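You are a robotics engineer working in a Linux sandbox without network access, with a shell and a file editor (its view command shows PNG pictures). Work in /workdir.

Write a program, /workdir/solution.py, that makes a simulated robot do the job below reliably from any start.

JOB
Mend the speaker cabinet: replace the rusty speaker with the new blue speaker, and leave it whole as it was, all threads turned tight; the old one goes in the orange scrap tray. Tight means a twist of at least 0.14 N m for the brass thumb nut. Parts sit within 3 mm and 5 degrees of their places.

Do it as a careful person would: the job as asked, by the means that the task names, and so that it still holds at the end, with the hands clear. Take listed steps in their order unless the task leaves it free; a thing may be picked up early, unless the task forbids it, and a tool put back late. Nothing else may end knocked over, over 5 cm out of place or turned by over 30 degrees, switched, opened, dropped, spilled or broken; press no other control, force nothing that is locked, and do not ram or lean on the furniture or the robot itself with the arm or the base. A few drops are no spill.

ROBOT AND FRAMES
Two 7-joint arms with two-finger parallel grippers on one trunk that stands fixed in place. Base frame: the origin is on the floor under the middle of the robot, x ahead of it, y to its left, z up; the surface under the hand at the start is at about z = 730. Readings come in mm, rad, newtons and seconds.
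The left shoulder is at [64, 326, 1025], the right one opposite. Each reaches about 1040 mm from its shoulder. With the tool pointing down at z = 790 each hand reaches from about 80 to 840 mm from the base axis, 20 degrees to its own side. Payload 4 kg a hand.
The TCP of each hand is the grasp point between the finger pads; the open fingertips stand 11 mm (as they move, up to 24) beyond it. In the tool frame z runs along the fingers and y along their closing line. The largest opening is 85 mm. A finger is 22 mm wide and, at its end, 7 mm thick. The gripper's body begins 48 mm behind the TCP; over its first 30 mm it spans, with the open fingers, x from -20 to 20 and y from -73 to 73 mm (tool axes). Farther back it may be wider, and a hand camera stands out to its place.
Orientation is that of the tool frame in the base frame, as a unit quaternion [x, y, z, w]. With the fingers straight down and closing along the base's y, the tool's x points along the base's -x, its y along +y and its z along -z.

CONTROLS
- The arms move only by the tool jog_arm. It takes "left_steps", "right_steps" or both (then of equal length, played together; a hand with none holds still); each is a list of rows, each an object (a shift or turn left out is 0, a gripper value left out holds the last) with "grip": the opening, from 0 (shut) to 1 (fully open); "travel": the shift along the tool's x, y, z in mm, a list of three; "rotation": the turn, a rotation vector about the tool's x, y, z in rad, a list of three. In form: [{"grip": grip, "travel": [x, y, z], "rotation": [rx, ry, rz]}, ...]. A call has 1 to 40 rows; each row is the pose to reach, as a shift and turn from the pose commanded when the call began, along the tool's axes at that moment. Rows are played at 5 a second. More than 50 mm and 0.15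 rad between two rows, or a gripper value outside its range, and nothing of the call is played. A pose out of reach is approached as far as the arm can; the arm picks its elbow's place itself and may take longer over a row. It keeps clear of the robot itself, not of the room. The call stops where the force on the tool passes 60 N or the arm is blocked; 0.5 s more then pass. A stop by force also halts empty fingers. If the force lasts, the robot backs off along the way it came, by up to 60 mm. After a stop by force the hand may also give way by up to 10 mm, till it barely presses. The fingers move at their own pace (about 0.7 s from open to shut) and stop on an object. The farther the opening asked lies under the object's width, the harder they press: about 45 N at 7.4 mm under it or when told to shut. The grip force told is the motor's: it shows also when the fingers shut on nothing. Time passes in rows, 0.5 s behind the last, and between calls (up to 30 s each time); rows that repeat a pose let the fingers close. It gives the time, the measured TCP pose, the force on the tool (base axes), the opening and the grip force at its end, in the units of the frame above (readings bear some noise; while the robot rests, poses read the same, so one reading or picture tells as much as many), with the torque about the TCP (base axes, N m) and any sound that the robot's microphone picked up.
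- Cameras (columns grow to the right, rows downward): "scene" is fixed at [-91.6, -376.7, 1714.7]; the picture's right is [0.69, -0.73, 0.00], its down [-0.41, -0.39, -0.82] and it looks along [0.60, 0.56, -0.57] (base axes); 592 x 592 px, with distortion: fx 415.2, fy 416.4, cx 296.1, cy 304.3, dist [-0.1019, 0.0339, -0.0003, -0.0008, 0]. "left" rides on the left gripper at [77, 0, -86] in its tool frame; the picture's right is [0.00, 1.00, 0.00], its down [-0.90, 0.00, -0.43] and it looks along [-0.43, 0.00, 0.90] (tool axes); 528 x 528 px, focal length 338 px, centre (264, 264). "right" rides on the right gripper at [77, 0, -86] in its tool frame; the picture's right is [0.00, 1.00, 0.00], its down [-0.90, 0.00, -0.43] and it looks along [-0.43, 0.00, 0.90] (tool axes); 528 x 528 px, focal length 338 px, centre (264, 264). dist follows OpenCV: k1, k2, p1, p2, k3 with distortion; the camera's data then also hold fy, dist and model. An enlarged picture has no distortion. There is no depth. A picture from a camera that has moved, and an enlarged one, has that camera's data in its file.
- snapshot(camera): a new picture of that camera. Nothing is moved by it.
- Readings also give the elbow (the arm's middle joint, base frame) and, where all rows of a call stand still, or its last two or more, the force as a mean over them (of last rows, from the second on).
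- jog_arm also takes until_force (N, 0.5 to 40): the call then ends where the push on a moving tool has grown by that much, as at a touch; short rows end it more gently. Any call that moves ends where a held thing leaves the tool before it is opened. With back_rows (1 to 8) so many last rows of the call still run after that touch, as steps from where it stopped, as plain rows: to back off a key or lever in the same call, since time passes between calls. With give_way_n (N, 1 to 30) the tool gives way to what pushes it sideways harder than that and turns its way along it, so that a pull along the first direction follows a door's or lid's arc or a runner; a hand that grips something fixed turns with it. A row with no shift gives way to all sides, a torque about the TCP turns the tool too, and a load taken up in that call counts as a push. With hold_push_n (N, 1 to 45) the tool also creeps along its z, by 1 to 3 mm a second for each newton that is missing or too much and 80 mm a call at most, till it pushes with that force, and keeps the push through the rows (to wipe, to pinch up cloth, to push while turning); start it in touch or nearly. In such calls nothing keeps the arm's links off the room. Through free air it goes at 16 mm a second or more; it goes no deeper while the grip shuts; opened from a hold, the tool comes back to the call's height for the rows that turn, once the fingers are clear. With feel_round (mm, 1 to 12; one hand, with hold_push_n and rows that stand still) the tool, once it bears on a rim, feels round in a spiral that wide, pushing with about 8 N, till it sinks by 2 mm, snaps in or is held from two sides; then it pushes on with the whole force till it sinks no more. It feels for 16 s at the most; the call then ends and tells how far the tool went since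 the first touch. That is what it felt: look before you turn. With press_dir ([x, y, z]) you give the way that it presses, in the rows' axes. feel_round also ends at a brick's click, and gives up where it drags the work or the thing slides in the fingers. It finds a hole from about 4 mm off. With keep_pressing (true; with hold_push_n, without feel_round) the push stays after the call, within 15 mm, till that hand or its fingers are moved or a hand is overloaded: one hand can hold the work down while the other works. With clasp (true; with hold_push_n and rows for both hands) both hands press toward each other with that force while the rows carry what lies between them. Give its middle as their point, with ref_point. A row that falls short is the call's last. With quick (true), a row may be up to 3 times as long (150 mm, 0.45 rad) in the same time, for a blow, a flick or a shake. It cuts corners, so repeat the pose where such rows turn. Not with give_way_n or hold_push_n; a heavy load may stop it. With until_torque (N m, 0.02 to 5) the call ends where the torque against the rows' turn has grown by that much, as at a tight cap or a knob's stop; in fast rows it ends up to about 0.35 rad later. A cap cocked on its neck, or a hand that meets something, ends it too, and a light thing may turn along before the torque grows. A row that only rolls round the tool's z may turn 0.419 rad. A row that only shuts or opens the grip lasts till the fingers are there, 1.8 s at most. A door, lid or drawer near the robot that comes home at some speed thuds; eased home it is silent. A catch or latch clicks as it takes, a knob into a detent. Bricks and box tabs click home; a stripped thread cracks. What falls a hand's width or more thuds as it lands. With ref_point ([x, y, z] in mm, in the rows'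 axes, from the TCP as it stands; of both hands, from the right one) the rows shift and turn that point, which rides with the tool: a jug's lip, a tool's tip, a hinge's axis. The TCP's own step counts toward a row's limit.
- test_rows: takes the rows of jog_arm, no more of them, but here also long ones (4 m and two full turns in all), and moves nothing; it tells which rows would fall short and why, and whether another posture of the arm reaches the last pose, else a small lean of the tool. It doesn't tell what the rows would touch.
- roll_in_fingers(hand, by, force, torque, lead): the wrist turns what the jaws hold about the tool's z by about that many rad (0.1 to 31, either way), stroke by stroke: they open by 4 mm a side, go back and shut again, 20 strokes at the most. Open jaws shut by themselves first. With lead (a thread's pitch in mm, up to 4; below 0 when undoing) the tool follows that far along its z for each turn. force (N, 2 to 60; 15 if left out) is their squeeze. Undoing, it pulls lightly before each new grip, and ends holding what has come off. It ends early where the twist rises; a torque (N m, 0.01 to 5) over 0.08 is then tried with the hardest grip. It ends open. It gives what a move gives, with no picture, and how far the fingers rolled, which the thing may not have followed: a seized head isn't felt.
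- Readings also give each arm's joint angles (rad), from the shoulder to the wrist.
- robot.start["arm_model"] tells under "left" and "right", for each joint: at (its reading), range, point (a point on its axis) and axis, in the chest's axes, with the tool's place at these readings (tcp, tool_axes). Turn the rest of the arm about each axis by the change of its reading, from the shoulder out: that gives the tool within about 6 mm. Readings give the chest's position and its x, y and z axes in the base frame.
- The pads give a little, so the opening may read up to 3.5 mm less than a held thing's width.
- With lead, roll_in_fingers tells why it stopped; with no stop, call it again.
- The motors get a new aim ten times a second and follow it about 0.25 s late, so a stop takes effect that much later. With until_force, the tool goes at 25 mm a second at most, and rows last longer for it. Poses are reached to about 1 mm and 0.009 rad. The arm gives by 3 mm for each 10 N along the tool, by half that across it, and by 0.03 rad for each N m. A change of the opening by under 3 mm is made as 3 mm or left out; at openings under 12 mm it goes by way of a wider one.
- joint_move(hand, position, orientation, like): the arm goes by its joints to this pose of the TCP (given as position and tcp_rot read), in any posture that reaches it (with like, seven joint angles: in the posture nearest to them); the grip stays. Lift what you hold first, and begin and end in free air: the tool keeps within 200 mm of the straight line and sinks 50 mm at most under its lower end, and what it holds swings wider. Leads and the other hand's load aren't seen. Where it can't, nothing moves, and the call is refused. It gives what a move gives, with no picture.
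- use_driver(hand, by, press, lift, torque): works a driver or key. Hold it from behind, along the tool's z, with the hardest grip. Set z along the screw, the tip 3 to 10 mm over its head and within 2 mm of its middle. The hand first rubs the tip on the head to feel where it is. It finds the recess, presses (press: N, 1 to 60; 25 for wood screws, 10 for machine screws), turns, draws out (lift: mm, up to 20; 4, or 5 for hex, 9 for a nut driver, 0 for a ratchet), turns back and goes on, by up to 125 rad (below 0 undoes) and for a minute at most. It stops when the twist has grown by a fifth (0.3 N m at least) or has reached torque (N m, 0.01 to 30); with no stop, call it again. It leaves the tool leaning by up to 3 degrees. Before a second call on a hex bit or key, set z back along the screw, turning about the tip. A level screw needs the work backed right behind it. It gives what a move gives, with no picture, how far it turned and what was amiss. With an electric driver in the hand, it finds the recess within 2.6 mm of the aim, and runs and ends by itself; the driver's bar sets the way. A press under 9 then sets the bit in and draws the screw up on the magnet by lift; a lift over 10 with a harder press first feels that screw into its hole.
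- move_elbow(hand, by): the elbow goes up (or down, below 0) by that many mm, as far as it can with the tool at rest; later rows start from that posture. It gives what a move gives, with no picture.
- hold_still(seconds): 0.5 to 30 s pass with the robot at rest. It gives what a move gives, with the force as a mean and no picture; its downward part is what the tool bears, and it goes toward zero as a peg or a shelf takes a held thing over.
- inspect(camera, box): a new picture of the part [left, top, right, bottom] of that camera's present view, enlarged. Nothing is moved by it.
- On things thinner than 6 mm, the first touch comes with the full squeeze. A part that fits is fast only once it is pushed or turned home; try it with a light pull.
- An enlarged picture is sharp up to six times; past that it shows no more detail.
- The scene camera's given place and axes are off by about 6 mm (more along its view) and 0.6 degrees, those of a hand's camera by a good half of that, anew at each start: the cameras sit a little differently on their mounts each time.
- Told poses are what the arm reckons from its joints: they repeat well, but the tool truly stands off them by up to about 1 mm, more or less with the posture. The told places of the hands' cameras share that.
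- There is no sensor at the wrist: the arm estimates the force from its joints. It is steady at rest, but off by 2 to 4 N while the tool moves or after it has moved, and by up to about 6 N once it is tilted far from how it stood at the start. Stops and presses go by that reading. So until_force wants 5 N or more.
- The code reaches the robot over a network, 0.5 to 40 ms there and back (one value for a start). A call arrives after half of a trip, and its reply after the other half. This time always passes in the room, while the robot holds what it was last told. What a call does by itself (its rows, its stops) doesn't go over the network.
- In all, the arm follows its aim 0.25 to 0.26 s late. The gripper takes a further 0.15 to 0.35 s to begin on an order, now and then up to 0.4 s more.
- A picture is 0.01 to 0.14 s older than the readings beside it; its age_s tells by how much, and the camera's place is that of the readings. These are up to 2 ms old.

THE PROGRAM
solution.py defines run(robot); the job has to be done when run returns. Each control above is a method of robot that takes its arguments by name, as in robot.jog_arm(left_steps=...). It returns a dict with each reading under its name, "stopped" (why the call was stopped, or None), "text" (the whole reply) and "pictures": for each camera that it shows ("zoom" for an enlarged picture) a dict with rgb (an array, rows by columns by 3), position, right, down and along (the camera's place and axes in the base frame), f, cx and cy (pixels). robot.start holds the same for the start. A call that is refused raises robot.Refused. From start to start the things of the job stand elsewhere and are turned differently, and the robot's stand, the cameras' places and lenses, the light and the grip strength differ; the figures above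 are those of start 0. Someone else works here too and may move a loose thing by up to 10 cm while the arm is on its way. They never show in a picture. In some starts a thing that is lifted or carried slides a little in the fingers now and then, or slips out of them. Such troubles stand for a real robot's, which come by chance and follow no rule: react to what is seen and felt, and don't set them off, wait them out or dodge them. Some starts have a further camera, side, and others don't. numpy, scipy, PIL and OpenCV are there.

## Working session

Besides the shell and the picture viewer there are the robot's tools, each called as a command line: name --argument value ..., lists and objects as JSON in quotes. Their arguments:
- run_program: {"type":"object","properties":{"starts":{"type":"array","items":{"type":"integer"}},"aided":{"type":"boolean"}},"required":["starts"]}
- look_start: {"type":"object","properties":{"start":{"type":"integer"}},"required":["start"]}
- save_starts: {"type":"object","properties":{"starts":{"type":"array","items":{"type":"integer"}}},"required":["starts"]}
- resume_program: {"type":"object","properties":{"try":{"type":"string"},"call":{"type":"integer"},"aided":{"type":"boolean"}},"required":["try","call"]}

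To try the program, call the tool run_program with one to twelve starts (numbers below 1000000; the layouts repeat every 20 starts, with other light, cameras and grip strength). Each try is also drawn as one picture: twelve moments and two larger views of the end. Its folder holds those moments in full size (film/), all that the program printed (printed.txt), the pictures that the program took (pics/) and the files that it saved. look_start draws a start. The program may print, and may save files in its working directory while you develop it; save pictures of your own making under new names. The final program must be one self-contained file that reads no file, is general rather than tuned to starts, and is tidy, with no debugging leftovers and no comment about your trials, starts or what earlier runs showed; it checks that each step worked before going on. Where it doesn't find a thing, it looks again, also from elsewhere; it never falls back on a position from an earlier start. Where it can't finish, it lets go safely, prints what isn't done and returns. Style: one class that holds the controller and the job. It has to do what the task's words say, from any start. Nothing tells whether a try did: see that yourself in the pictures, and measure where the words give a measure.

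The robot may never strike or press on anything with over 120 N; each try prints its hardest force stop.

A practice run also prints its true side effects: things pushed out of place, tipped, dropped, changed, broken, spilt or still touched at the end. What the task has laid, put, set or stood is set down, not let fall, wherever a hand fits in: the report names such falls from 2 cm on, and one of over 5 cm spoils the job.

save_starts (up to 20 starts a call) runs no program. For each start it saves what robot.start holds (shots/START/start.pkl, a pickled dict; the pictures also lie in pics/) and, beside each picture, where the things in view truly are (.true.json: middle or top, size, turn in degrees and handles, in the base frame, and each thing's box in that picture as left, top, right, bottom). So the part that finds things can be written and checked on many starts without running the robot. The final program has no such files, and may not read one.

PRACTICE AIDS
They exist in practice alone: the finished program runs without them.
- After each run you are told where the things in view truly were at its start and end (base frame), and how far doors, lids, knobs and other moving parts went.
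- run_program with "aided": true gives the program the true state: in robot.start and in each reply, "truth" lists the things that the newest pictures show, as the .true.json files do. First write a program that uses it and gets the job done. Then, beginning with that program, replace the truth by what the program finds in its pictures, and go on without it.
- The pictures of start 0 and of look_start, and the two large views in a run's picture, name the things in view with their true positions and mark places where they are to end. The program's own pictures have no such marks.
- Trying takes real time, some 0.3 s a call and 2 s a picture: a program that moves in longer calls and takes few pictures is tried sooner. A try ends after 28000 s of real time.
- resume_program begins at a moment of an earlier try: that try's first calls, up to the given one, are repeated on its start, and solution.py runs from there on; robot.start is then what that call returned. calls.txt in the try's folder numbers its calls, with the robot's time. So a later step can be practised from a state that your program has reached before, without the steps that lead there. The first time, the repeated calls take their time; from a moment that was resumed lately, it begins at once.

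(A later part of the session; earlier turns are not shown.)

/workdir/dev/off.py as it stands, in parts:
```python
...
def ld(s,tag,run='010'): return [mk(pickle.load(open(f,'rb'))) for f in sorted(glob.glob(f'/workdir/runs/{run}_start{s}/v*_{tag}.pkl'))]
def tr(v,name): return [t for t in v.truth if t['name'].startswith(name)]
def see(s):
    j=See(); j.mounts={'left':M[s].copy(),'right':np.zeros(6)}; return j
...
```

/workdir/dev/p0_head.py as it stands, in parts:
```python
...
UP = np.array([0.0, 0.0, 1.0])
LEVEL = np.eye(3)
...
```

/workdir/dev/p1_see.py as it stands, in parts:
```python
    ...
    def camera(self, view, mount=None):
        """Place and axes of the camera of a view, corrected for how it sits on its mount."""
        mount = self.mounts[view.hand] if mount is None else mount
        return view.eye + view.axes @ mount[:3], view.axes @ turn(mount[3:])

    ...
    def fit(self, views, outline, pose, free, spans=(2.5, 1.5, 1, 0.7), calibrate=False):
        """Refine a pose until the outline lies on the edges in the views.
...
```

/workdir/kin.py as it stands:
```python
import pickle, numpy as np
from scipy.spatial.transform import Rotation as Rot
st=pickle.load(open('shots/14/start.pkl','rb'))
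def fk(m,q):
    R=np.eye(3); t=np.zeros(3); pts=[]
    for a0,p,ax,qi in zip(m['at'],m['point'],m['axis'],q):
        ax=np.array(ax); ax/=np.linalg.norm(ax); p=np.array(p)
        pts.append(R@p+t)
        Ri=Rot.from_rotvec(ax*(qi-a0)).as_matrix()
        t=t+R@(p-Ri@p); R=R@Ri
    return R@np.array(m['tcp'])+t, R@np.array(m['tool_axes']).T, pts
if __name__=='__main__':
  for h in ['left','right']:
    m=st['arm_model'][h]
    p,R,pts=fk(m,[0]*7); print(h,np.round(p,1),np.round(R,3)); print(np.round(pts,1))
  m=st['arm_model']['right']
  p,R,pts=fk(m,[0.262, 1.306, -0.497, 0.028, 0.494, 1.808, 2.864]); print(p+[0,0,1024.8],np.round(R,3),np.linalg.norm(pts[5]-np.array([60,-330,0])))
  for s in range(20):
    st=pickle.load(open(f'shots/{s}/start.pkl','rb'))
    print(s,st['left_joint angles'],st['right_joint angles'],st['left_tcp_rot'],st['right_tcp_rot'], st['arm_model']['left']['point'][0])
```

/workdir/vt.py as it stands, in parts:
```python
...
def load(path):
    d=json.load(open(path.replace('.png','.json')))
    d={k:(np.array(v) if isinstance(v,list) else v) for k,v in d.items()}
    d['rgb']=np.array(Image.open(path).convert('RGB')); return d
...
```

```bash
cd /workdir && cat > /tmp/k.py <<'EOF'
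import sys; sys.path.insert(0,'/workdir')
from kin import *
import json,glob
np.set_printoptions(precision=2,suppress=True,linewidth=200)
for h in ('left','right'):
    m=st['arm_model'][h]
    for q in ([0,0.3,0,1.2,0,1.64,0],[0.5,0.3,0,1.2,0,1.64,0],[0,0.3,0,1.2,0,1.64,0.5],[0,0.3,0,1.2,0,1.64,3.05],[0,0.3,3.05,1.2,0,1.64,0],[0,-0.3,3.05,1.2,0,1.64,0]):
        p,R,pts=fk(m,q); print(h,q,p+[0,0,1025],'x',R[:,0],'z',R[:,2])
names=set()
for s in range(20):
    for f in glob.glob(f'/workdir/shots/{s}/pics/*.true.json'):
        T=json.load(open(f)); T=T if isinstance(T,list) else T.get('things',T)
        for t in T:
            names.add(t['name'])
            if s in (0,5,14) and 'scene' in f: print(s,{k:v for k,v in t.items() if k!='box'})
print(names)
EOF
python3 /tmp/k.py; grep -h -B6 -A1 "pop" runs/010_start*/printed.txt | cut -c1-110 | head -90
```

```text
left [0, 0.3, 0, 1.2, 0, 1.64, 0] [ 498.31  328.73 1139.71] x [1. 0. 0.] z [ 0. -0. -1.]
left [0.5, 0.3, 0, 1.2, 0, 1.64, 0] [ 444.05  118.74 1139.71] x [ 0.88 -0.48  0.  ] z [ 0. -0. -1.]
left [0, 0.3, 0, 1.2, 0, 1.64, 0.5] [ 498.34  328.73 1139.71] x [ 0.88 -0.48  0.  ] z [ 0. -0. -1.]
left [0, 0.3, 0, 1.2, 0, 1.64, 3.05] [ 498.38  328.62 1139.71] x [-1.   -0.09 -0.  ] z [ 0. -0. -1.]
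left [0, 0.3, 3.05, 1.2, 0, 1.64, 0] [-234.38  389.85 1366.33] x [-0.82  0.09  0.56] z [-0.56  0.03 -0.82]
left [0, -0.3, 3.05, 1.2, 0, 1.64, 0] [-375.69  389.84 1140.48] x [-1.    0.09  0.  ] z [-0.    0.03 -1.  ]
right [0, 0.3, 0, 1.2, 0, 1.64, 0] [ 498.44 -328.61 1139.72] x [1. 0. 0.] z [ 0.  0. -1.]
right [0.5, 0.3, 0, 1.2, 0, 1.64, 0] [ 444.1  -118.58 1139.72] x [0.88 0.48 0.  ] z [ 0.  0. -1.]
right [0, 0.3, 0, 1.2, 0, 1.64, 0.5] [ 498.46 -328.61 1139.72] x [0.88 0.48 0.  ] z [ 0.  0. -1.]
right [0, 0.3, 0, 1.2, 0, 1.64, 3.05] [ 498.47 -328.53 1139.72] x [-1.    0.09 -0.  ] z [ 0.  0. -1.]
right [0, 0.3, 3.05, 1.2, 0, 1.64, 0] [-234.32 -390.1  1366.38] x [-0.82 -0.09  0.56] z [-0.56 -0.03 -0.82]
right [0, -0.3, 3.05, 1.2, 0, 1.64, 0] [-375.67 -390.11 1140.56] x [-1.   -0.09  0.  ] z [-0.   -0.03 -1.  ]
0 {'name': 'new blue speaker', 'centre': [736.0, -125.0, 766.0], 'size': [120.0, 120.0, 48.0], 'yaw': -8.0, 'tilt': 0, 'foot_top_z': [742.0, 790.0]}
0 {'name': 'brass thumb nut', 'centre': [632.0, 239.0, 774.0], 'size': [20.0, 20.0, 24.0], 'yaw': -90.0, 'tilt': 0, 'foot_top_z': [762.0, 786.0]}
0 {'name': 'brass thumb nut', 'centre': [632.0, 141.0, 774.0], 'size': [20.0, 20.0, 24.0], 'yaw': -90.0, 'tilt': 0, 'foot_top_z': [762.0, 786.0]}
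0 {'name': 'brown back panel', 'centre': [681.0, 190.0, 818.0], 'size': [250.0, 130.0, 30.0], 'yaw': -90.0, 'tilt': 0, 'foot_top_z': [803.0, 833.0]}
0 {'name': 'rusty speaker', 'centre': [681.0, 190.0, 782.0], 'size': [120.0, 120.0, 48.0], 'yaw': -90.0, 'tilt': 0, 'foot_top_z': [758.0, 806.0]}
0 {'name': 'cab scrap', 'top': [568.0, -120.0, 746.0], 'size': [169.0, 149.0], 'yaw': -90.0}
0 {'name': 'orange scrap tray', 'centre': [568.0, -120.0, 756.0], 'size': [175.0, 155.0, 28.0], 'yaw': -90.0, 'tilt': 0, 'foot_top_z': [742.0, 770.0]}
0 {'name': 'cream speaker cabinet', 'centre': [670.0, 190.0, 779.0], 'size': [250.0, 242.0, 75.0], 'yaw': -90.0, 'tilt': 0, 'foot_top_z': [742.0, 817.0]}
0 {'name': 'speaker cabinet work board', 'centre': [646.0, 190.0, 744.0], 'size': [850.0, 330.0, 28.0], 'yaw': -90.0, 'tilt': 0, 'foot_top_z': [730.0, 758.0]}
0 {'name': 'black power plug', 'centre': [840.0, -80.0, 736.0], 'size': [12.0, 12.0, 38.0], 'yaw': 0.0, 'tilt': 90, 'foot_top_z': [728.0, 743.0]}
5 {'name': 'new blue speaker', 'centre': [737.0, 25.0, 766.0], 'size': [120.0, 120.0, 48.0], 'yaw': 99.0, 'tilt': 0, 'foot_top_z': [742.0, 790.0]}
5 {'name': 'brass thumb nut', 'centre': [632.0, 289.0, 774.0], 'size': [20.0, 20.0, 24.0], 'yaw': -90.0, 'tilt': 0, 'foot_top_z': [762.0, 786.0]}
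5 {'name': 'brass thumb nut', 'centre': [632.0, 191.0, 774.0], 'size': [20.0, 20.0, 24.0], 'yaw': -90.0, 'tilt': 0, 'foot_top_z': [762.0, 786.0]}
5 {'name': 'brown back panel', 'centre': [681.0, 240.0, 818.0], 'size': [250.0, 130.0, 30.0], 'yaw': -90.0, 'tilt': 0, 'foot_top_z': [803.0, 833.0]}
5 {'name': 'rusty speaker', 'centre': [681.0, 240.0, 782.0], 'size': [120.0, 120.0, 48.0], 'yaw': -90.0, 'tilt': 0, 'foot_top_z': [758.0, 806.0]}
5 {'name': 'cab scrap', 'top': [568.0, -70.0, 746.0], 'size': [169.0, 149.0], 'yaw': -90.0}
5 {'name': 'orange scrap tray', 'centre': [568.0, -70.0, 756.0], 'size': [175.0, 155.0, 28.0], 'yaw': -90.0, 'tilt': 0, 'foot_top_z': [742.0, 770.0]}
5 {'name': 'cream speaker cabinet', 'centre': [670.0, 240.0, 779.0], 'size': [250.0, 242.0, 75.0], 'yaw': -90.0, 'tilt': 0, 'foot_top_z': [742.0, 817.0]}
5 {'name': 'speaker cabinet work board', 'centre': [646.0, 240.0, 744.0], 'size': [850.0, 330.0, 28.0], 'yaw': -90.0, 'tilt': 0, 'foot_top_z': [730.0, 758.0]}
14 {'name': 'new blue speaker', 'centre': [736.0, -200.0, 766.0], 'size': [120.0, 120.0, 48.0], 'yaw': -90.0, 'tilt': 0, 'foot_top_z': [742.0, 790.0]}
14 {'name': 'brass thumb nut', 'centre': [632.0, 89.0, 774.0], 'size': [20.0, 20.0, 24.0], 'yaw': -90.0, 'tilt': 0, 'foot_top_z': [762.0, 786.0]}
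14 {'name': 'brass thumb nut', 'centre': [632.0, -9.0, 774.0], 'size': [20.0, 20.0, 24.0], 'yaw': -90.0, 'tilt': 0, 'foot_top_z': [762.0, 786.0]}
14 {'name': 'brown back panel', 'centre': [681.0, 40.0, 818.0], 'size': [250.0, 130.0, 30.0], 'yaw': -90.0, 'tilt': 0, 'foot_top_z': [803.0, 833.0]}
14 {'name': 'rusty speaker', 'centre': [681.0, 40.0, 782.0], 'size': [120.0, 120.0, 48.0], 'yaw': -90.0, 'tilt': 0, 'foot_top_z': [758.0, 806.0]}
14 {'name': 'cab scrap', 'top': [568.0, -270.0, 746.0], 'size': [169.0, 149.0], 'yaw': -90.0}
14 {'name': 'orange scrap tray', 'centre': [568.0, -270.0, 756.0], 'size': [175.0, 155.0, 28.0], 'yaw': -90.0, 'tilt': 0, 'foot_top_z': [742.0, 770.0]}
14 {'name': 'cream speaker cabinet', 'centre': [670.0, 40.0, 779.0], 'size': [250.0, 242.0, 75.0], 'yaw': -90.0, 'tilt': 0, 'foot_top_z': [742.0, 817.0]}
14 {'name': 'speaker cabinet work board', 'centre': [646.0, 40.0, 744.0], 'size': [850.0, 330.0, 28.0], 'yaw': -90.0, 'tilt': 0, 'foot_top_z': [730.0, 758.0]}
{'new blue speaker', 'purple jack plug', 'rusty speaker', 'black power lead', 'black power plug', 'brass thumb nut', 'speaker cabinet work board', 'cream speaker cabinet', 'brown back panel', 'orange scrap tray', 'cab scrap'}
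  46.2 move  [680.8 189.9 875. ] 90/0 err [-0.2 -0.1  0. ] [-0.1 -0.1 -0.2] F [1.2, -0.1, -0.1] Tz -0.1 g 38.1
  47.1 move  [680.3 190.1 847.3] 90/0 err [-0.7  0.1 -0.7] [-0.1 -0.1 -0.2] F [0.8, -0.7, 0.1] Tz 0.07 g 38.1 
  48.8 move  [681.  189.8 839.7] 90/0 err [ 0.  -0.2  0. ] [ 0.   0.  -0.2] F [1.2, -0.6, 0.7] Tz 0.11 g 38.1 
  49.8 still [680.9 189.8 839.8] 90/0 err [-0.1 -0.2  0.1] [-0.1 -0.1 -0.2] F [1.6, -0.6, -0.2] Tz 0.1 g 38.1 
  50.5 move  [681.1 189.6 843.5] 90/0 err [ 0.1 -0.4  0.5] [-0.1 -0.1 -0.2] F [1.0, -0.4, -0.9] Tz 0.06 g 38.1
  51.8 grip  [680.9 189.6 843.4] 90/0 err [-0.1 -0.4  0.4] [-0.4  0.2 -0.1] F [-0.2, 0.1, 0.8] Tz -0.07 g 18.0
  53.1 move  [680.5 190.2 848. ] 90/0 err [-0.5  0.2 -1. ] [-0.4  0.2 -0.1] F [1.1, -0.9, -1.3] Tz -0.04 g 18.
  53.8 move  [680.5 190.2 862.9] 90/0 err [-0.5  0.2  0.9] [-0.4  0.2 -0.1] F [1.4, -0.6, -1.8] Tz -0.12 g 18.
--
  46.7 move  [680.8 140.6 874.9] 90/0 err [-0.2  0.6 -0.1] [-0.2 -0.2  0. ] F [-0.1, 1.2, 0.8] Tz 0.06 g 38.3 
  47.5 move  [680.5 140.1 846.8] 90/0 err [-0.5  0.1 -1.2] [-0.2 -0.1  0. ] F [-0.4, 1.2, 1.5] Tz 0.15 g 38.3 
  49.1 move  [680.5 140.  839.7] 90/0 err [-0.5  0.   0. ] [-0.2 -0.1  0.2] F [-0.3, 2.7, 2.5] Tz 0.03 g 38.9 
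  50.2 still [680.7 139.9 839.7] 90/0 err [-0.3 -0.1  0. ] [-0.2 -0.1  0.2] F [-0.2, 2.7, 1.9] Tz 0.03 g 38.9 
  50.9 move  [680.7 139.9 842.9] 90/0 err [-0.3 -0.1 -0.1] [-0.2 -0.2  0.2] F [-0.4, 1.7, 0.0] Tz 0.01 g 38.3 
  52.0 grip  [680.6 139.9 842.8] 90/0 err [-0.4 -0.1 -0.2] [-0.2 -0.1  0. ] F [-0.7, 1.8, 1.2] Tz -0.07 g 18.0
  53.3 move  [680.6 140.2 847.5] 90/0 err [-0.4  0.2 -1.5] [-0.2 -0.1  0.2] F [0.3, 2.0, -2.1] Tz 0.08 g 18.0 
  54.0 move  [680.6 141.1 861.5] 90/0 err [-0.4  1.1 -0.5] [-0.2 -0.1  0.2] F [-1.2, 3.8, -1.0] Tz -0.03 g 18.
--
  45.9 move  [681.3 138.7 848.8] 90/0 err [ 0.3 -1.3  0.8] [-0.1 -0.1 -0.2] F [0.6, 0.4, 0.3] Tz 0.11 g 38.2 0
  47.5 move  [680.9 139.6 839.8] 90/0 err [-0.1 -0.4  0. ] [-0.2  0.1  0. ] F [2.0, 0.8, 1.0] Tz 0.09 g 38.2 0
  48.5 still [681.  139.6 839.9] 90/0 err [ 0.  -0.4  0.1] [-0.2  0.1  0. ] F [2.5, 0.7, 0.3] Tz 0.08 g 38.2 0
  49.3 move  [681.5 139.7 843.4] 90/0 err [ 0.5 -0.3  0.4] [-0.2  0.   0. ] F [0.8, 2.2, -0.6] Tz 0.04 g 38.2 
  50.6 grip  [681.6 139.7 843.3] 90/0 err [ 0.6 -0.3  0.3] [-0.2  0.   0. ] F [0.3, 1.7, 1.3] Tz -0.01 g 17.9 
  51.8 move  [681.3 139.8 843.3] 90/0 err [ 0.3 -0.2 -5.7] [-0.2  0.1  0. ] F [3.3, 0.8, -5.3] Tz 0.1 g 17.9 4
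  52.9 move  [680.3 139.6 854.2] 90/0 err [-0.7 -0.4 -0.8] [-0.2  0.1  0. ] F [0.4, -0.9, -3.5] Tz 0.05 g 17.9
  53.6 move  [680.2 139.8 862. ] 90/0 err [-0.8 -0.2  0. ] [-0.2  0.   0. ] F [0.9, 0.2, -4.4] Tz -0.01 g 17.9
--
  46.7 move  [680.9  89.8 847.9] 90/0 err [-0.1 -0.2 -0.1] [-0.1  0.2  0. ] F [-1.5, 0.2, -0.7] Tz 0.01 g 38.8
  48.1 move  [680.3  89.3 839.8] 90/0 err [-0.7 -0.7  0. ] [-0.1  0.2  0. ] F [-1.3, 0.5, 1.7] Tz 0.21 g 38.8 
  49.1 still [680.5  89.3 839.8] 90/0 err [-0.5 -0.7  0. ] [-0.2  0.2  0. ] F [-1.6, 0.4, 2.1] Tz 0.21 g 38.8 
  49.9 move  [680.7  89.4 842.9] 90/0 err [-0.3 -0.6 -0.1] [-0.2  0.2  0. ] F [-1.3, -0.5, -0.2] Tz -0.17 g 38
  51.2 grip  [680.7  89.4 842.7] 90/0 err [-0.3 -0.6 -0.3] [-0.2  0.1  0. ] F [-1.0, -0.1, -0.1] Tz -0.15 g 18
  52.3 move  [680.6  89.4 842.7] 90/0 err [-0.4 -0.6 -6.3] [-0.2  0.2  0. ] F [1.2, -1.8, -8.0] Tz -0.15 g 18.
  53.4 move  [680.8  89.6 854.9] 90/0 err [-0.2 -0.4 -0.1] [-0.2  0.1  0. ] F [-1.4, -0.3, -2.4] Tz 0.01 g 18.
  54.1 move  [680.6  89.5 861.7] 90/0 err [-0.4 -0.5 -0.3] [-0.2  0.2  0. ] F [-1.8, -0.4, -1.7] Tz -0.01 g 18
--
  50.0 move  [681.  140.  847.7] 90/0 err [ 0.   0.  -0.3] [-0.1  0.1  0.2] F [-1.5, -1.2, -2.0] Tz -0.07 g 38
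  51.4 move  [681.8 140.3 840.3] 90/0 err [0.8 0.3 0. ] [-0.2  0.   0.2] F [-1.1, -1.1, 1.1] Tz -0.07 g 38.0 0
  52.4 still [682.  140.4 840.3] 90/0 err [1.  0.4 0. ] [-0.2  0.   0.2] F [-0.8, -1.1, 0.6] Tz -0.07 g 38.0 0
  53.2 move  [681.1 140.3 843. ] 90/0 err [0.1 0.3 0. ] [-0.2  0.   0.2] F [0.6, -1.3, -2.2] Tz -0.15 g 38.0 0
  54.5 grip  [681.2 140.2 843.1] 90/0 err [0.2 0.2 0.1] [-0.2  0.   0.2] F [0.6, -1.6, -1.2] Tz -0.11 g 18.1 4
  55.7 move  [681.1 140.3 843.1] 90/0 err [ 0.1  0.3 -5.9] [-0.2  0.   0.2] F [3.7, -2.4, -13.3] Tz -0.23 g 18
  56.9 move  [681.1 140.5 855.1] 90/0 err [0.1 0.5 0.1] [-0.2  0.   0.2] F [1.1, -0.2, -1.8] Tz -0.04 g 18.1 4
  57.6 move  [681.3 140.3 862. ] 90/0 err [0.3 0.3 0. ] [-0.2  0.   0.2] F [-0.5, -0.5, -2.4] Tz -0.07 g 18.1 
--
  49.5 move  [681.8 139.8 876.6] 90/0 err [ 0.8 -0.2  1.6] [ 0.2 -0.   0.2] F [-1.2, -0.7, 0.7] Tz 0.13 g 38.0
  50.5 move  [681.1 140.  849.7] 90/0 err [0.1 0.  1.7] [ 0.2 -0.   0.2] F [-1.2, -0.4, -0.1] Tz 0.11 g 38.0 0
  52.2 move  [681.2 140.1 840.1] 90/0 err [0.2 0.1 0. ] [ 0.2 -0.   0.2] F [-1.1, -1.8, 1.3] Tz 0.25 g 38.0 0.
  53.2 still [681.3 140.1 840.1] 90/0 err [0.3 0.1 0. ] [ 0.2 -0.   0.2] F [-0.8, -1.9, 0.7] Tz 0.24 g 38.0 0.
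  53.9 move  [681.3 140.4 842.6] 90/0 err [ 0.3  0.4 -0.4] [ 0.2 -0.   0.2] F [-0.2, -1.2, 0.5] Tz 0.1 g 38.0 
  55.3 grip  [681.3 140.3 842.7] 90/0 err [ 0.3  0.3 -0.3] [ 0.2 -0.   0.2] F [0.2, -1.4, 1.1] Tz 0.05 g 18.2 
  56.6 move  [681.4 140.  850.7] 90/0 err [0.4 0.  1.7] [ 0.1 -0.2  0.1] F [0.1, -0.3, -0.8] Tz -0.01 g 18.2 4
  57.3 move  [681.4 140.4 861.5] 90/0 err [ 0.4  0.4 -0.5] [0.  0.2 0.2] F [1.0, -0.6, -1.6] Tz -0.01 g 18.2 4
--
  46.7 move  [680.8  39.9 875.4] 90/0 err [-0.2 -0.1  0.4] [-0.2 -0.3  0. ] F [-2.5, 0.1, -1.1] Tz 0.0 g 38.4 
  47.6 move  [681.1  39.4 848.8] 90/0 err [ 0.1 -0.6  0.8] [-0.2 -0.2  0. ] F [-1.8, -1.3, -1.1] Tz -0.17 g 38
  49.2 move  [681.1  39.5 840.5] 90/0 err [ 0.1 -0.5  0. ] [-0.1 -0.2  0. ] F [-0.9, 1.0, 0.3] Tz -0.15 g 38.8
  50.2 still [681.3  39.5 840.5] 90/0 err [ 0.3 -0.5  0. ] [-0.2 -0.2  0. ] F [-0.9, 0.7, -0.2] Tz -0.15 g 38.
  51.0 move  [681.7  39.5 842.8] 90/0 err [ 0.7 -0.5 -0.2] [-0.2 -0.3  0. ] F [-0.6, -0.6, -2.0] Tz -0.17 g 38
  52.3 grip  [681.3  39.5 842.8] 90/0 err [ 0.3 -0.5 -0.2] [-0.2 -0.2  0. ] F [-1.6, -1.3, -0.2] Tz -0.17 g 18
  54.2 move  [681.4  39.5 851.1] 90/0 err [ 0.4 -0.5  2.1] [-0.2 -0.3  0. ] F [-0.1, -1.1, -2.4] Tz -0.1 g 18.
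  55.8 move  [681.6  39.5 862. ] 90/0 err [ 0.6 -0.5  0. ] [-0.2 -0.3  0. ] F [-1.7, -0.7, -2.6] Tz 0.14 g 18.
--
  48.6 move  [682.1 240.  875.7] 90/0 err [1.1 0.  0.7] [-0.1 -0.2  0. ] F [0.5, -0.6, 0.0] Tz 0.0 g 38.5 0.0 
  49.5 move  [681.2 240.  848.6] 90/0 err [0.2 0.  0.6] [-0.2 -0.2  0. ] F [0.9, 0.1, 1.8] Tz 0.09 g 38.5 0.1 
  51.2 move  [681.4 240.2 839.6] 90/0 err [0.4 0.2 0. ] [-0.1 -0.1  0. ] F [0.3, 0.7, 1.9] Tz 0.09 g 38.8 0.2 
  52.2 still [681.5 240.2 839.7] 90/0 err [0.5 0.2 0.1] [-0.1 -0.2  0. ] F [0.2, 0.6, 1.2] Tz 0.09 g 38.8 0.2 
  52.9 move  [681.6 240.2 843.1] 90/0 err [0.6 0.2 0.1] [-0.1 -0.2  0. ] F [0.4, -0.5, 0.6] Tz -0.18 g 38.5 0.
  54.3 grip  [680.9 240.2 843.1] 90/0 err [-0.1  0.2  0.1] [-0.1 -0.1  0. ] F [-1.6, -0.3, 0.5] Tz -0.17 g 17.
  55.6 move  [682.7 240.4 849. ] 90/0 err [1.7 0.4 0. ] [-0.1 -0.4  0. ] F [-0.3, 0.5, -1.0] Tz -0.08 g 17.8 4
  56.5 move  [681.8 240.1 861.7] 90/0 err [ 0.8  0.1 -0.3] [-0.1 -0.2  0. ] F [-0.5, 0.7, -2.2] Tz 0.02 g 17.8
--
  46.7 move  [681.2 189.9 847.9] 90/0 err [ 0.2 -0.1 -0.1] [ 0.   0.  -0.2] F [-0.9, -0.4, 0.2] Tz -0.09 g 38.
  48.4 move  [681.1 190.2 840.4] 90/0 err [0.1 0.2 0. ] [ 0.   0.  -0.2] F [-2.1, 0.1, 0.3] Tz -0.1 g 38.8 0.0
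  49.4 still [681.3 190.2 840.4] 90/0 err [0.3 0.2 0. ] [ 0.   0.  -0.2] F [-1.7, 0.1, -0.5] Tz -0.09 g 38.8 0
  50.1 move  [681.2 190.1 842.6] 90/0 err [ 0.2  0.1 -0.4] [-0.  -0.2 -0.2] F [-2.5, 0.1, -2.6] Tz -0.13 g 38.
  51.4 grip  [681.2 190.1 842.7] 90/0 err [ 0.2  0.1 -0.3] [-0.  -0.2 -0.2] F [-2.0, -0.2, -1.4] Tz -0.08 g 18
  52.5 move  [681.  190.1 842.7] 90/0 err [ 0.   0.1 -6.3] [0. 0. 0.] F [-0.4, -0.4, -12.0] Tz -0.05 g 18.0 51
  53.6 move  [681.2 189.9 854.5] 90/0 err [ 0.2 -0.1 -0.5] [-0.  -0.2 -0.2] F [-0.6, -1.5, -1.9] Tz -0.05 g 18
  54.3 move  [681.1 190.  861.3] 90/0 err [ 0.1  0.  -0.7] [-0.  -0.2 -0.2] F [-0.6, -0.7, -2.0] Tz 0.0 g 18.0
--
  47.4 move  [681.4  90.  875. ] 90/0 err [0.4 0.  0. ] [ 0.1 -0.2  0. ] F [0.7, -1.9, -0.8] Tz 0.02 g 37.9 0.
  48.2 move  [680.8  89.9 846.9] 90/0 err [-0.2 -0.1 -1.1] [ 0.2 -0.2 -0.2] F [0.1, -0.9, 0.0] Tz 0.23 g 37.9 
  49.8 move  [680.6  89.7 839.9] 90/0 err [-0.4 -0.3  0. ] [-0.2  0.1  0. ] F [0.2, 0.6, 1.2] Tz 0.28 g 37.9 0
  50.8 still [680.8  89.7 839.9] 90/0 err [-0.2 -0.3  0. ] [-0.2  0.1  0. ] F [0.7, 0.5, 0.5] Tz 0.27 g 37.9 0
  51.5 move  [680.8  89.8 843.2] 90/0 err [-0.2 -0.2  0.2] [-0.2  0.1  0. ] F [1.3, -0.3, -1.1] Tz 0.22 g 37.9
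  53.0 grip  [680.8  89.9 843.1] 90/0 err [-0.2 -0.1  0.1] [-0.2  0.1  0. ] F [1.5, 0.0, -0.9] Tz 0.23 g 18.0 
  54.9 move  [680.5  89.9 847.1] 90/0 err [-0.5 -0.1 -1.9] [-0.2  0.1  0. ] F [1.5, -1.1, -2.7] Tz 0.21 g 18.0
  56.4 move  [681.2  89.9 862.3] 90/0 err [ 0.2 -0.1  0.3] [-0.3  0.   0. ] F [-0.4, 0.7, -2.1] Tz 0.04 g 18.0
--
```

```bash
cd /workdir/dev && cat > t8.py <<'EOF'
from off import *
j=see(2); v=ld(2,'survey')[0]; eye,ax=j.camera(v)
for u in ((274,52),(0,165)):
    d=ax@np.r_[(np.array(u)-v.centre)/v.focal,1]; print(eye+d*(730-eye[2])/d[2])
# in-hand fits
def brass(r,g,b): return r>0
for s in S:
    j=see(s); line='%d'%s
    for tag in ('stud_hover',):
        for v in ld(s,tag):
            if v.width<10: continue
            tool=v.tool; tilt=np.degrees(np.arcsin(tool[2,0]))
            piv=v.tcp+14*tool[:,2]; guess=(piv+(4-tilt*.15-12)*UP,LEVEL)
            # fit in the tool's frame: x, z and pitch
            (p,R),q=j.fit([v],j.nut_outline,guess,(0,1,2,3,4),(2,1.2,.8,.5))
            (p1,R1),q1=j.fit([v],j.nut_outline,guess,(0,1),(2,1.2,.8,.5))
            T=min(tr(v,'brass'),key=lambda t:norm(np.array(t['centre'])-p))
            print(s,'w',v.width,'q %.2f %.2f'%(q,q1),'free',(p-guess[0])@tool,'axis',np.degrees(R[:,2]@tool)[:2].round(1),'fixed',(p1-guess[0])@tool,'vs truth',p-T['centre'],T['tilt'])
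EOF
python3 t8.py
```

```text
[891.51 -60.44 730.  ]
[875.33 341.3  730.  ]
2 w 18.5 q 0.92 0.73 free [ 0.64  0.26 -1.97] axis [-0.3  0. ] fixed [-1.02  0.15  0.  ] vs truth [-0.31 -0.3   0.99] 0
2 w 18.1 q 0.92 0.78 free [-1.03  0.44  2.33] axis [-0.8  0.3] fixed [0.58 0.45 0.  ] vs truth [ 1.79 -0.96 -1.12] 0
3 w 18.2 q 0.32 0.65 free [-0.26  0.09 -2.54] axis [3.  0.4] fixed [-2.68 -0.15  0.01] vs truth [-0.63  0.78  1.16] 0
3 w 18.2 q 0.90 0.65 free [-0.71 -0.12  1.93] axis [-1.6 -0.1] fixed [ 0.35 -0.17  0.  ] vs truth [ 1.   -1.53 -1.93] 1
3 w 18.2 q 0.79 0.75 free [-1.31 -0.14  0.84] axis [-0.4 -0.4] fixed [-0.76 -0.19 -0.  ] vs truth [-0.01 -1.25 -0.49] 0
3 w 18.2 q 0.88 0.91 free [-0.76 -0.12 -0.15] axis [-0.4 -0.4] fixed [-0.87 -0.11  0.  ] vs truth [ 0.5  -0.46  0.18] 0
5 w 17.8 q 0.83 0.83 free [ 2.03 -0.36  0.07] axis [-0.8 -0.4] fixed [ 2.11 -0.35 -0.01] vs truth [-0.2  -1.08 -0.74] 0
5 w 17.8 q 0.91 0.87 free [0.13 0.01 0.4 ] axis [-0.4  0.1] fixed [0.38 0.01 0.  ] vs truth [ 0.25 -1.05 -1.62] 0
5 w 17.8 q 0.89 0.64 free [ 0.   -0.23  0.85] axis [-0.4 -1.3] fixed [ 0.48 -0.52 -0.  ] vs truth [ 0.05 -0.81 -1.18] 2
5 w 17.8 q 0.88 0.79 free [-0.3  -0.48  1.37] axis [-0.4 -0.2] fixed [ 0.59 -0.48 -0.  ] vs truth [-0.02 -0.87 -0.55] 0
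6 w 18.0 q 0.85 0.81 free [-1.02  0.01 -0.08] axis [-0.6 -0.7] fixed [-1.08 -0.03  0.01] vs truth [ 0.28  0.54 -0.47] 0
6 w 18.0 q 0.83 0.73 free [-2.12  0.13  1.54] axis [-0.8  0.4] fixed [-1.14  0.18  0.  ] vs truth [ 1.34 -0.07 -1.83] 0
6 w 18.0 q 0.89 0.77 free [ 0.33 -0.02 -0.11] axis [-0.5  0.1] fixed [ 0.18  0.01 -0.  ] vs truth [ 1.14  0.08 -0.48] 0
6 w 18.0 q 0.87 0.79 free [0.43 0.25 0.69] axis [-0.7  0.3] fixed [0.81 0.31 0.01] vs truth [ 0.86  0.62 -1.04] 1
7 w 18.0 q 0.83 0.74 free [ 0.69  0.17 -1.44] axis [-0.2 -0.4] fixed [-0.32  0.1   0.  ] vs truth [-0.27 -0.31  0.66] 0
7 w 18.0 q 0.89 0.74 free [-0.32 -0.19  1.81] axis [-0.9  0.8] fixed [ 0.76 -0.08  0.  ] vs truth [ 0.92 -1.65 -0.81] 1
7 w 18.0 q 0.82 0.74 free [ 0.45 -0.13 -0.94] axis [0.1 0. ] fixed [-0.17 -0.12 -0.  ] vs truth [-0.08 -0.57  0.62] 0
7 w 19.2 q 0.89 0.89 free [ 1.11  0.55 -0.6 ] axis [14.7 -0.5] fixed [0.5  0.45 0.14] vs truth [ 0.72 -0.22  1.59] 0
9 w 17.9 q 0.87 0.76 free [-0.2   0.2  -0.63] axis [-0.5  0.5] fixed [-0.79  0.33  0.  ] vs truth [ 0.29 -0.17  0.73] 1
9 w 18.2 q 0.91 0.84 free [-1.55 -0.04  0.27] axis [-0.9 -0.1] fixed [-1.36 -0.04  0.01] vs truth [ 0.02 -1.11 -0.4 ] 1
9 w 19.5 q 0.86 0.80 free [-0.5   0.17 -0.7 ] axis [-0.6 -0.8] fixed [-1.15 -0.03 -0.  ] vs truth [-0.41 -0.7   0.39] 1
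10 w 18.0 q 0.92 0.71 free [-0.49  0.09  2.9 ] axis [-1.  -0.2] fixed [ 1.59  0.14 -0.02] vs truth [ 0.25  0.43 -1.1 ] 0
10 w 18.0 q 0.92 0.79 free [-1.62  0.28  2.31] axis [-1.   0.3] fixed [-0.11  0.26  0.  ] vs truth [ 0.7   0.24 -2.09] 0
10 w 18.0 q 0.92 0.83 free [-0.21  0.19  0.12] axis [-0.4  0.5] fixed [-0.19  0.2   0.  ] vs truth [ 0.49 -0.08 -1.02] 0
10 w 18.0 q 0.70 0.81 free [-2.11 -0.59  4.78] axis [2.2 2.8] fixed [1.94 0.12 0.  ] vs truth [ 1.37 -1.95 -3.49] 0
11 w 18.0 q 0.89 0.83 free [ 1.06 -0.21 -0.72] axis [-0.3 -0.1] fixed [ 0.59 -0.22 -0.  ] vs truth [ 0.07 -0.28  0.16] 0
11 w 18.3 q 0.78 0.77 free [0.03 0.02 1.85] axis [-1.1 -0.2] fixed [ 1.14  0.09 -0.  ] vs truth [ 0.45 -0.59 -2.33] 0
11 w 18.3 q 0.81 0.77 free [-1.1  -0.27  2.26] axis [-1.  -0.2] fixed [ 0.32 -0.28  0.  ] vs truth [-0.27 -0.85 -1.58] 0
11 w 18.3 q 0.90 0.84 free [ 0.02 -0.11  0.58] axis [-0.2  0.6] fixed [ 0.49  0.04 -0.  ] vs truth [-0.11 -0.46 -0.1 ] 1
17 w 17.9 q 0.91 0.62 free [ 0.22  0.4  -1.44] axis [-0.1 -0.5] fixed [-0.79  0.28  0.  ] vs truth [ 0.32  0.21 -0.03] 1
17 w 17.9 q 0.85 0.76 free [ 1.56  0.49 -1.79] axis [ 0.1 -0.3] fixed [0.55 0.48 0.  ] vs truth [0.6  0.65 0.56] 0
17 w 24.6 q 0.38 0.42 free [ 0.29 -0.49  0.35] axis [-1.1 -0.7] fixed [ 0.54 -0.3  -0.  ] vs truth [ 1.02 -1.69  2.26] 88
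17 w 17.9 q 0.89 0.77 free [-0.7   0.34 -1.23] axis [-0.1  0.1] fixed [-1.56  0.38  0.  ] vs truth [ 0.43 -0.47  0.53] 0
19 w 18.0 q 0.89 0.91 free [-2.19  0.69  0.27] axis [-0.7 -0.1] fixed [-1.98  0.71  0.01] vs truth [ 0.23  0.01 -1.34] 1
19 w 18.0 q 0.85 0.79 free [-0.62  0.47  0.51] axis [-1.  -0.3] fixed [-0.27  0.47  0.  ] vs truth [0.08 0.02 0.06] 0
19 w 18.0 q 0.84 0.84 free [-1.44  0.41  0.75] axis [-0.3  0.1] fixed [-0.86  0.44  0.  ] vs truth [ 0.56 -0.01 -0.22] 1
19 w 18.0 q 0.77 0.63 free [ 2.62  0.13 -1.05] axis [15.5  0.4] fixed [1.42 0.01 0.41] vs truth [0.4  0.57 0.77] 1
34 w 18.1 q 0.92 0.81 free [ 0.83 -0.15  0.46] axis [-0.9 -0.3] fixed [ 1.04 -0.19  0.  ] vs truth [ 0.48 -0.33 -0.27] 0
34 w 18.1 q 0.85 0.81 free [ 0.06 -0.3   0.5 ] axis [-0.2  0.4] fixed [ 0.41 -0.25 -0.  ] vs truth [0.56 0.79 0.43] 1
34 w 19.6 q 0.56 0.45 free [ 1.77  0.06 -1.27] axis [13.9  1.5] fixed [0.81 0.09 0.22] vs truth [0.54 0.37 0.81] 1
```

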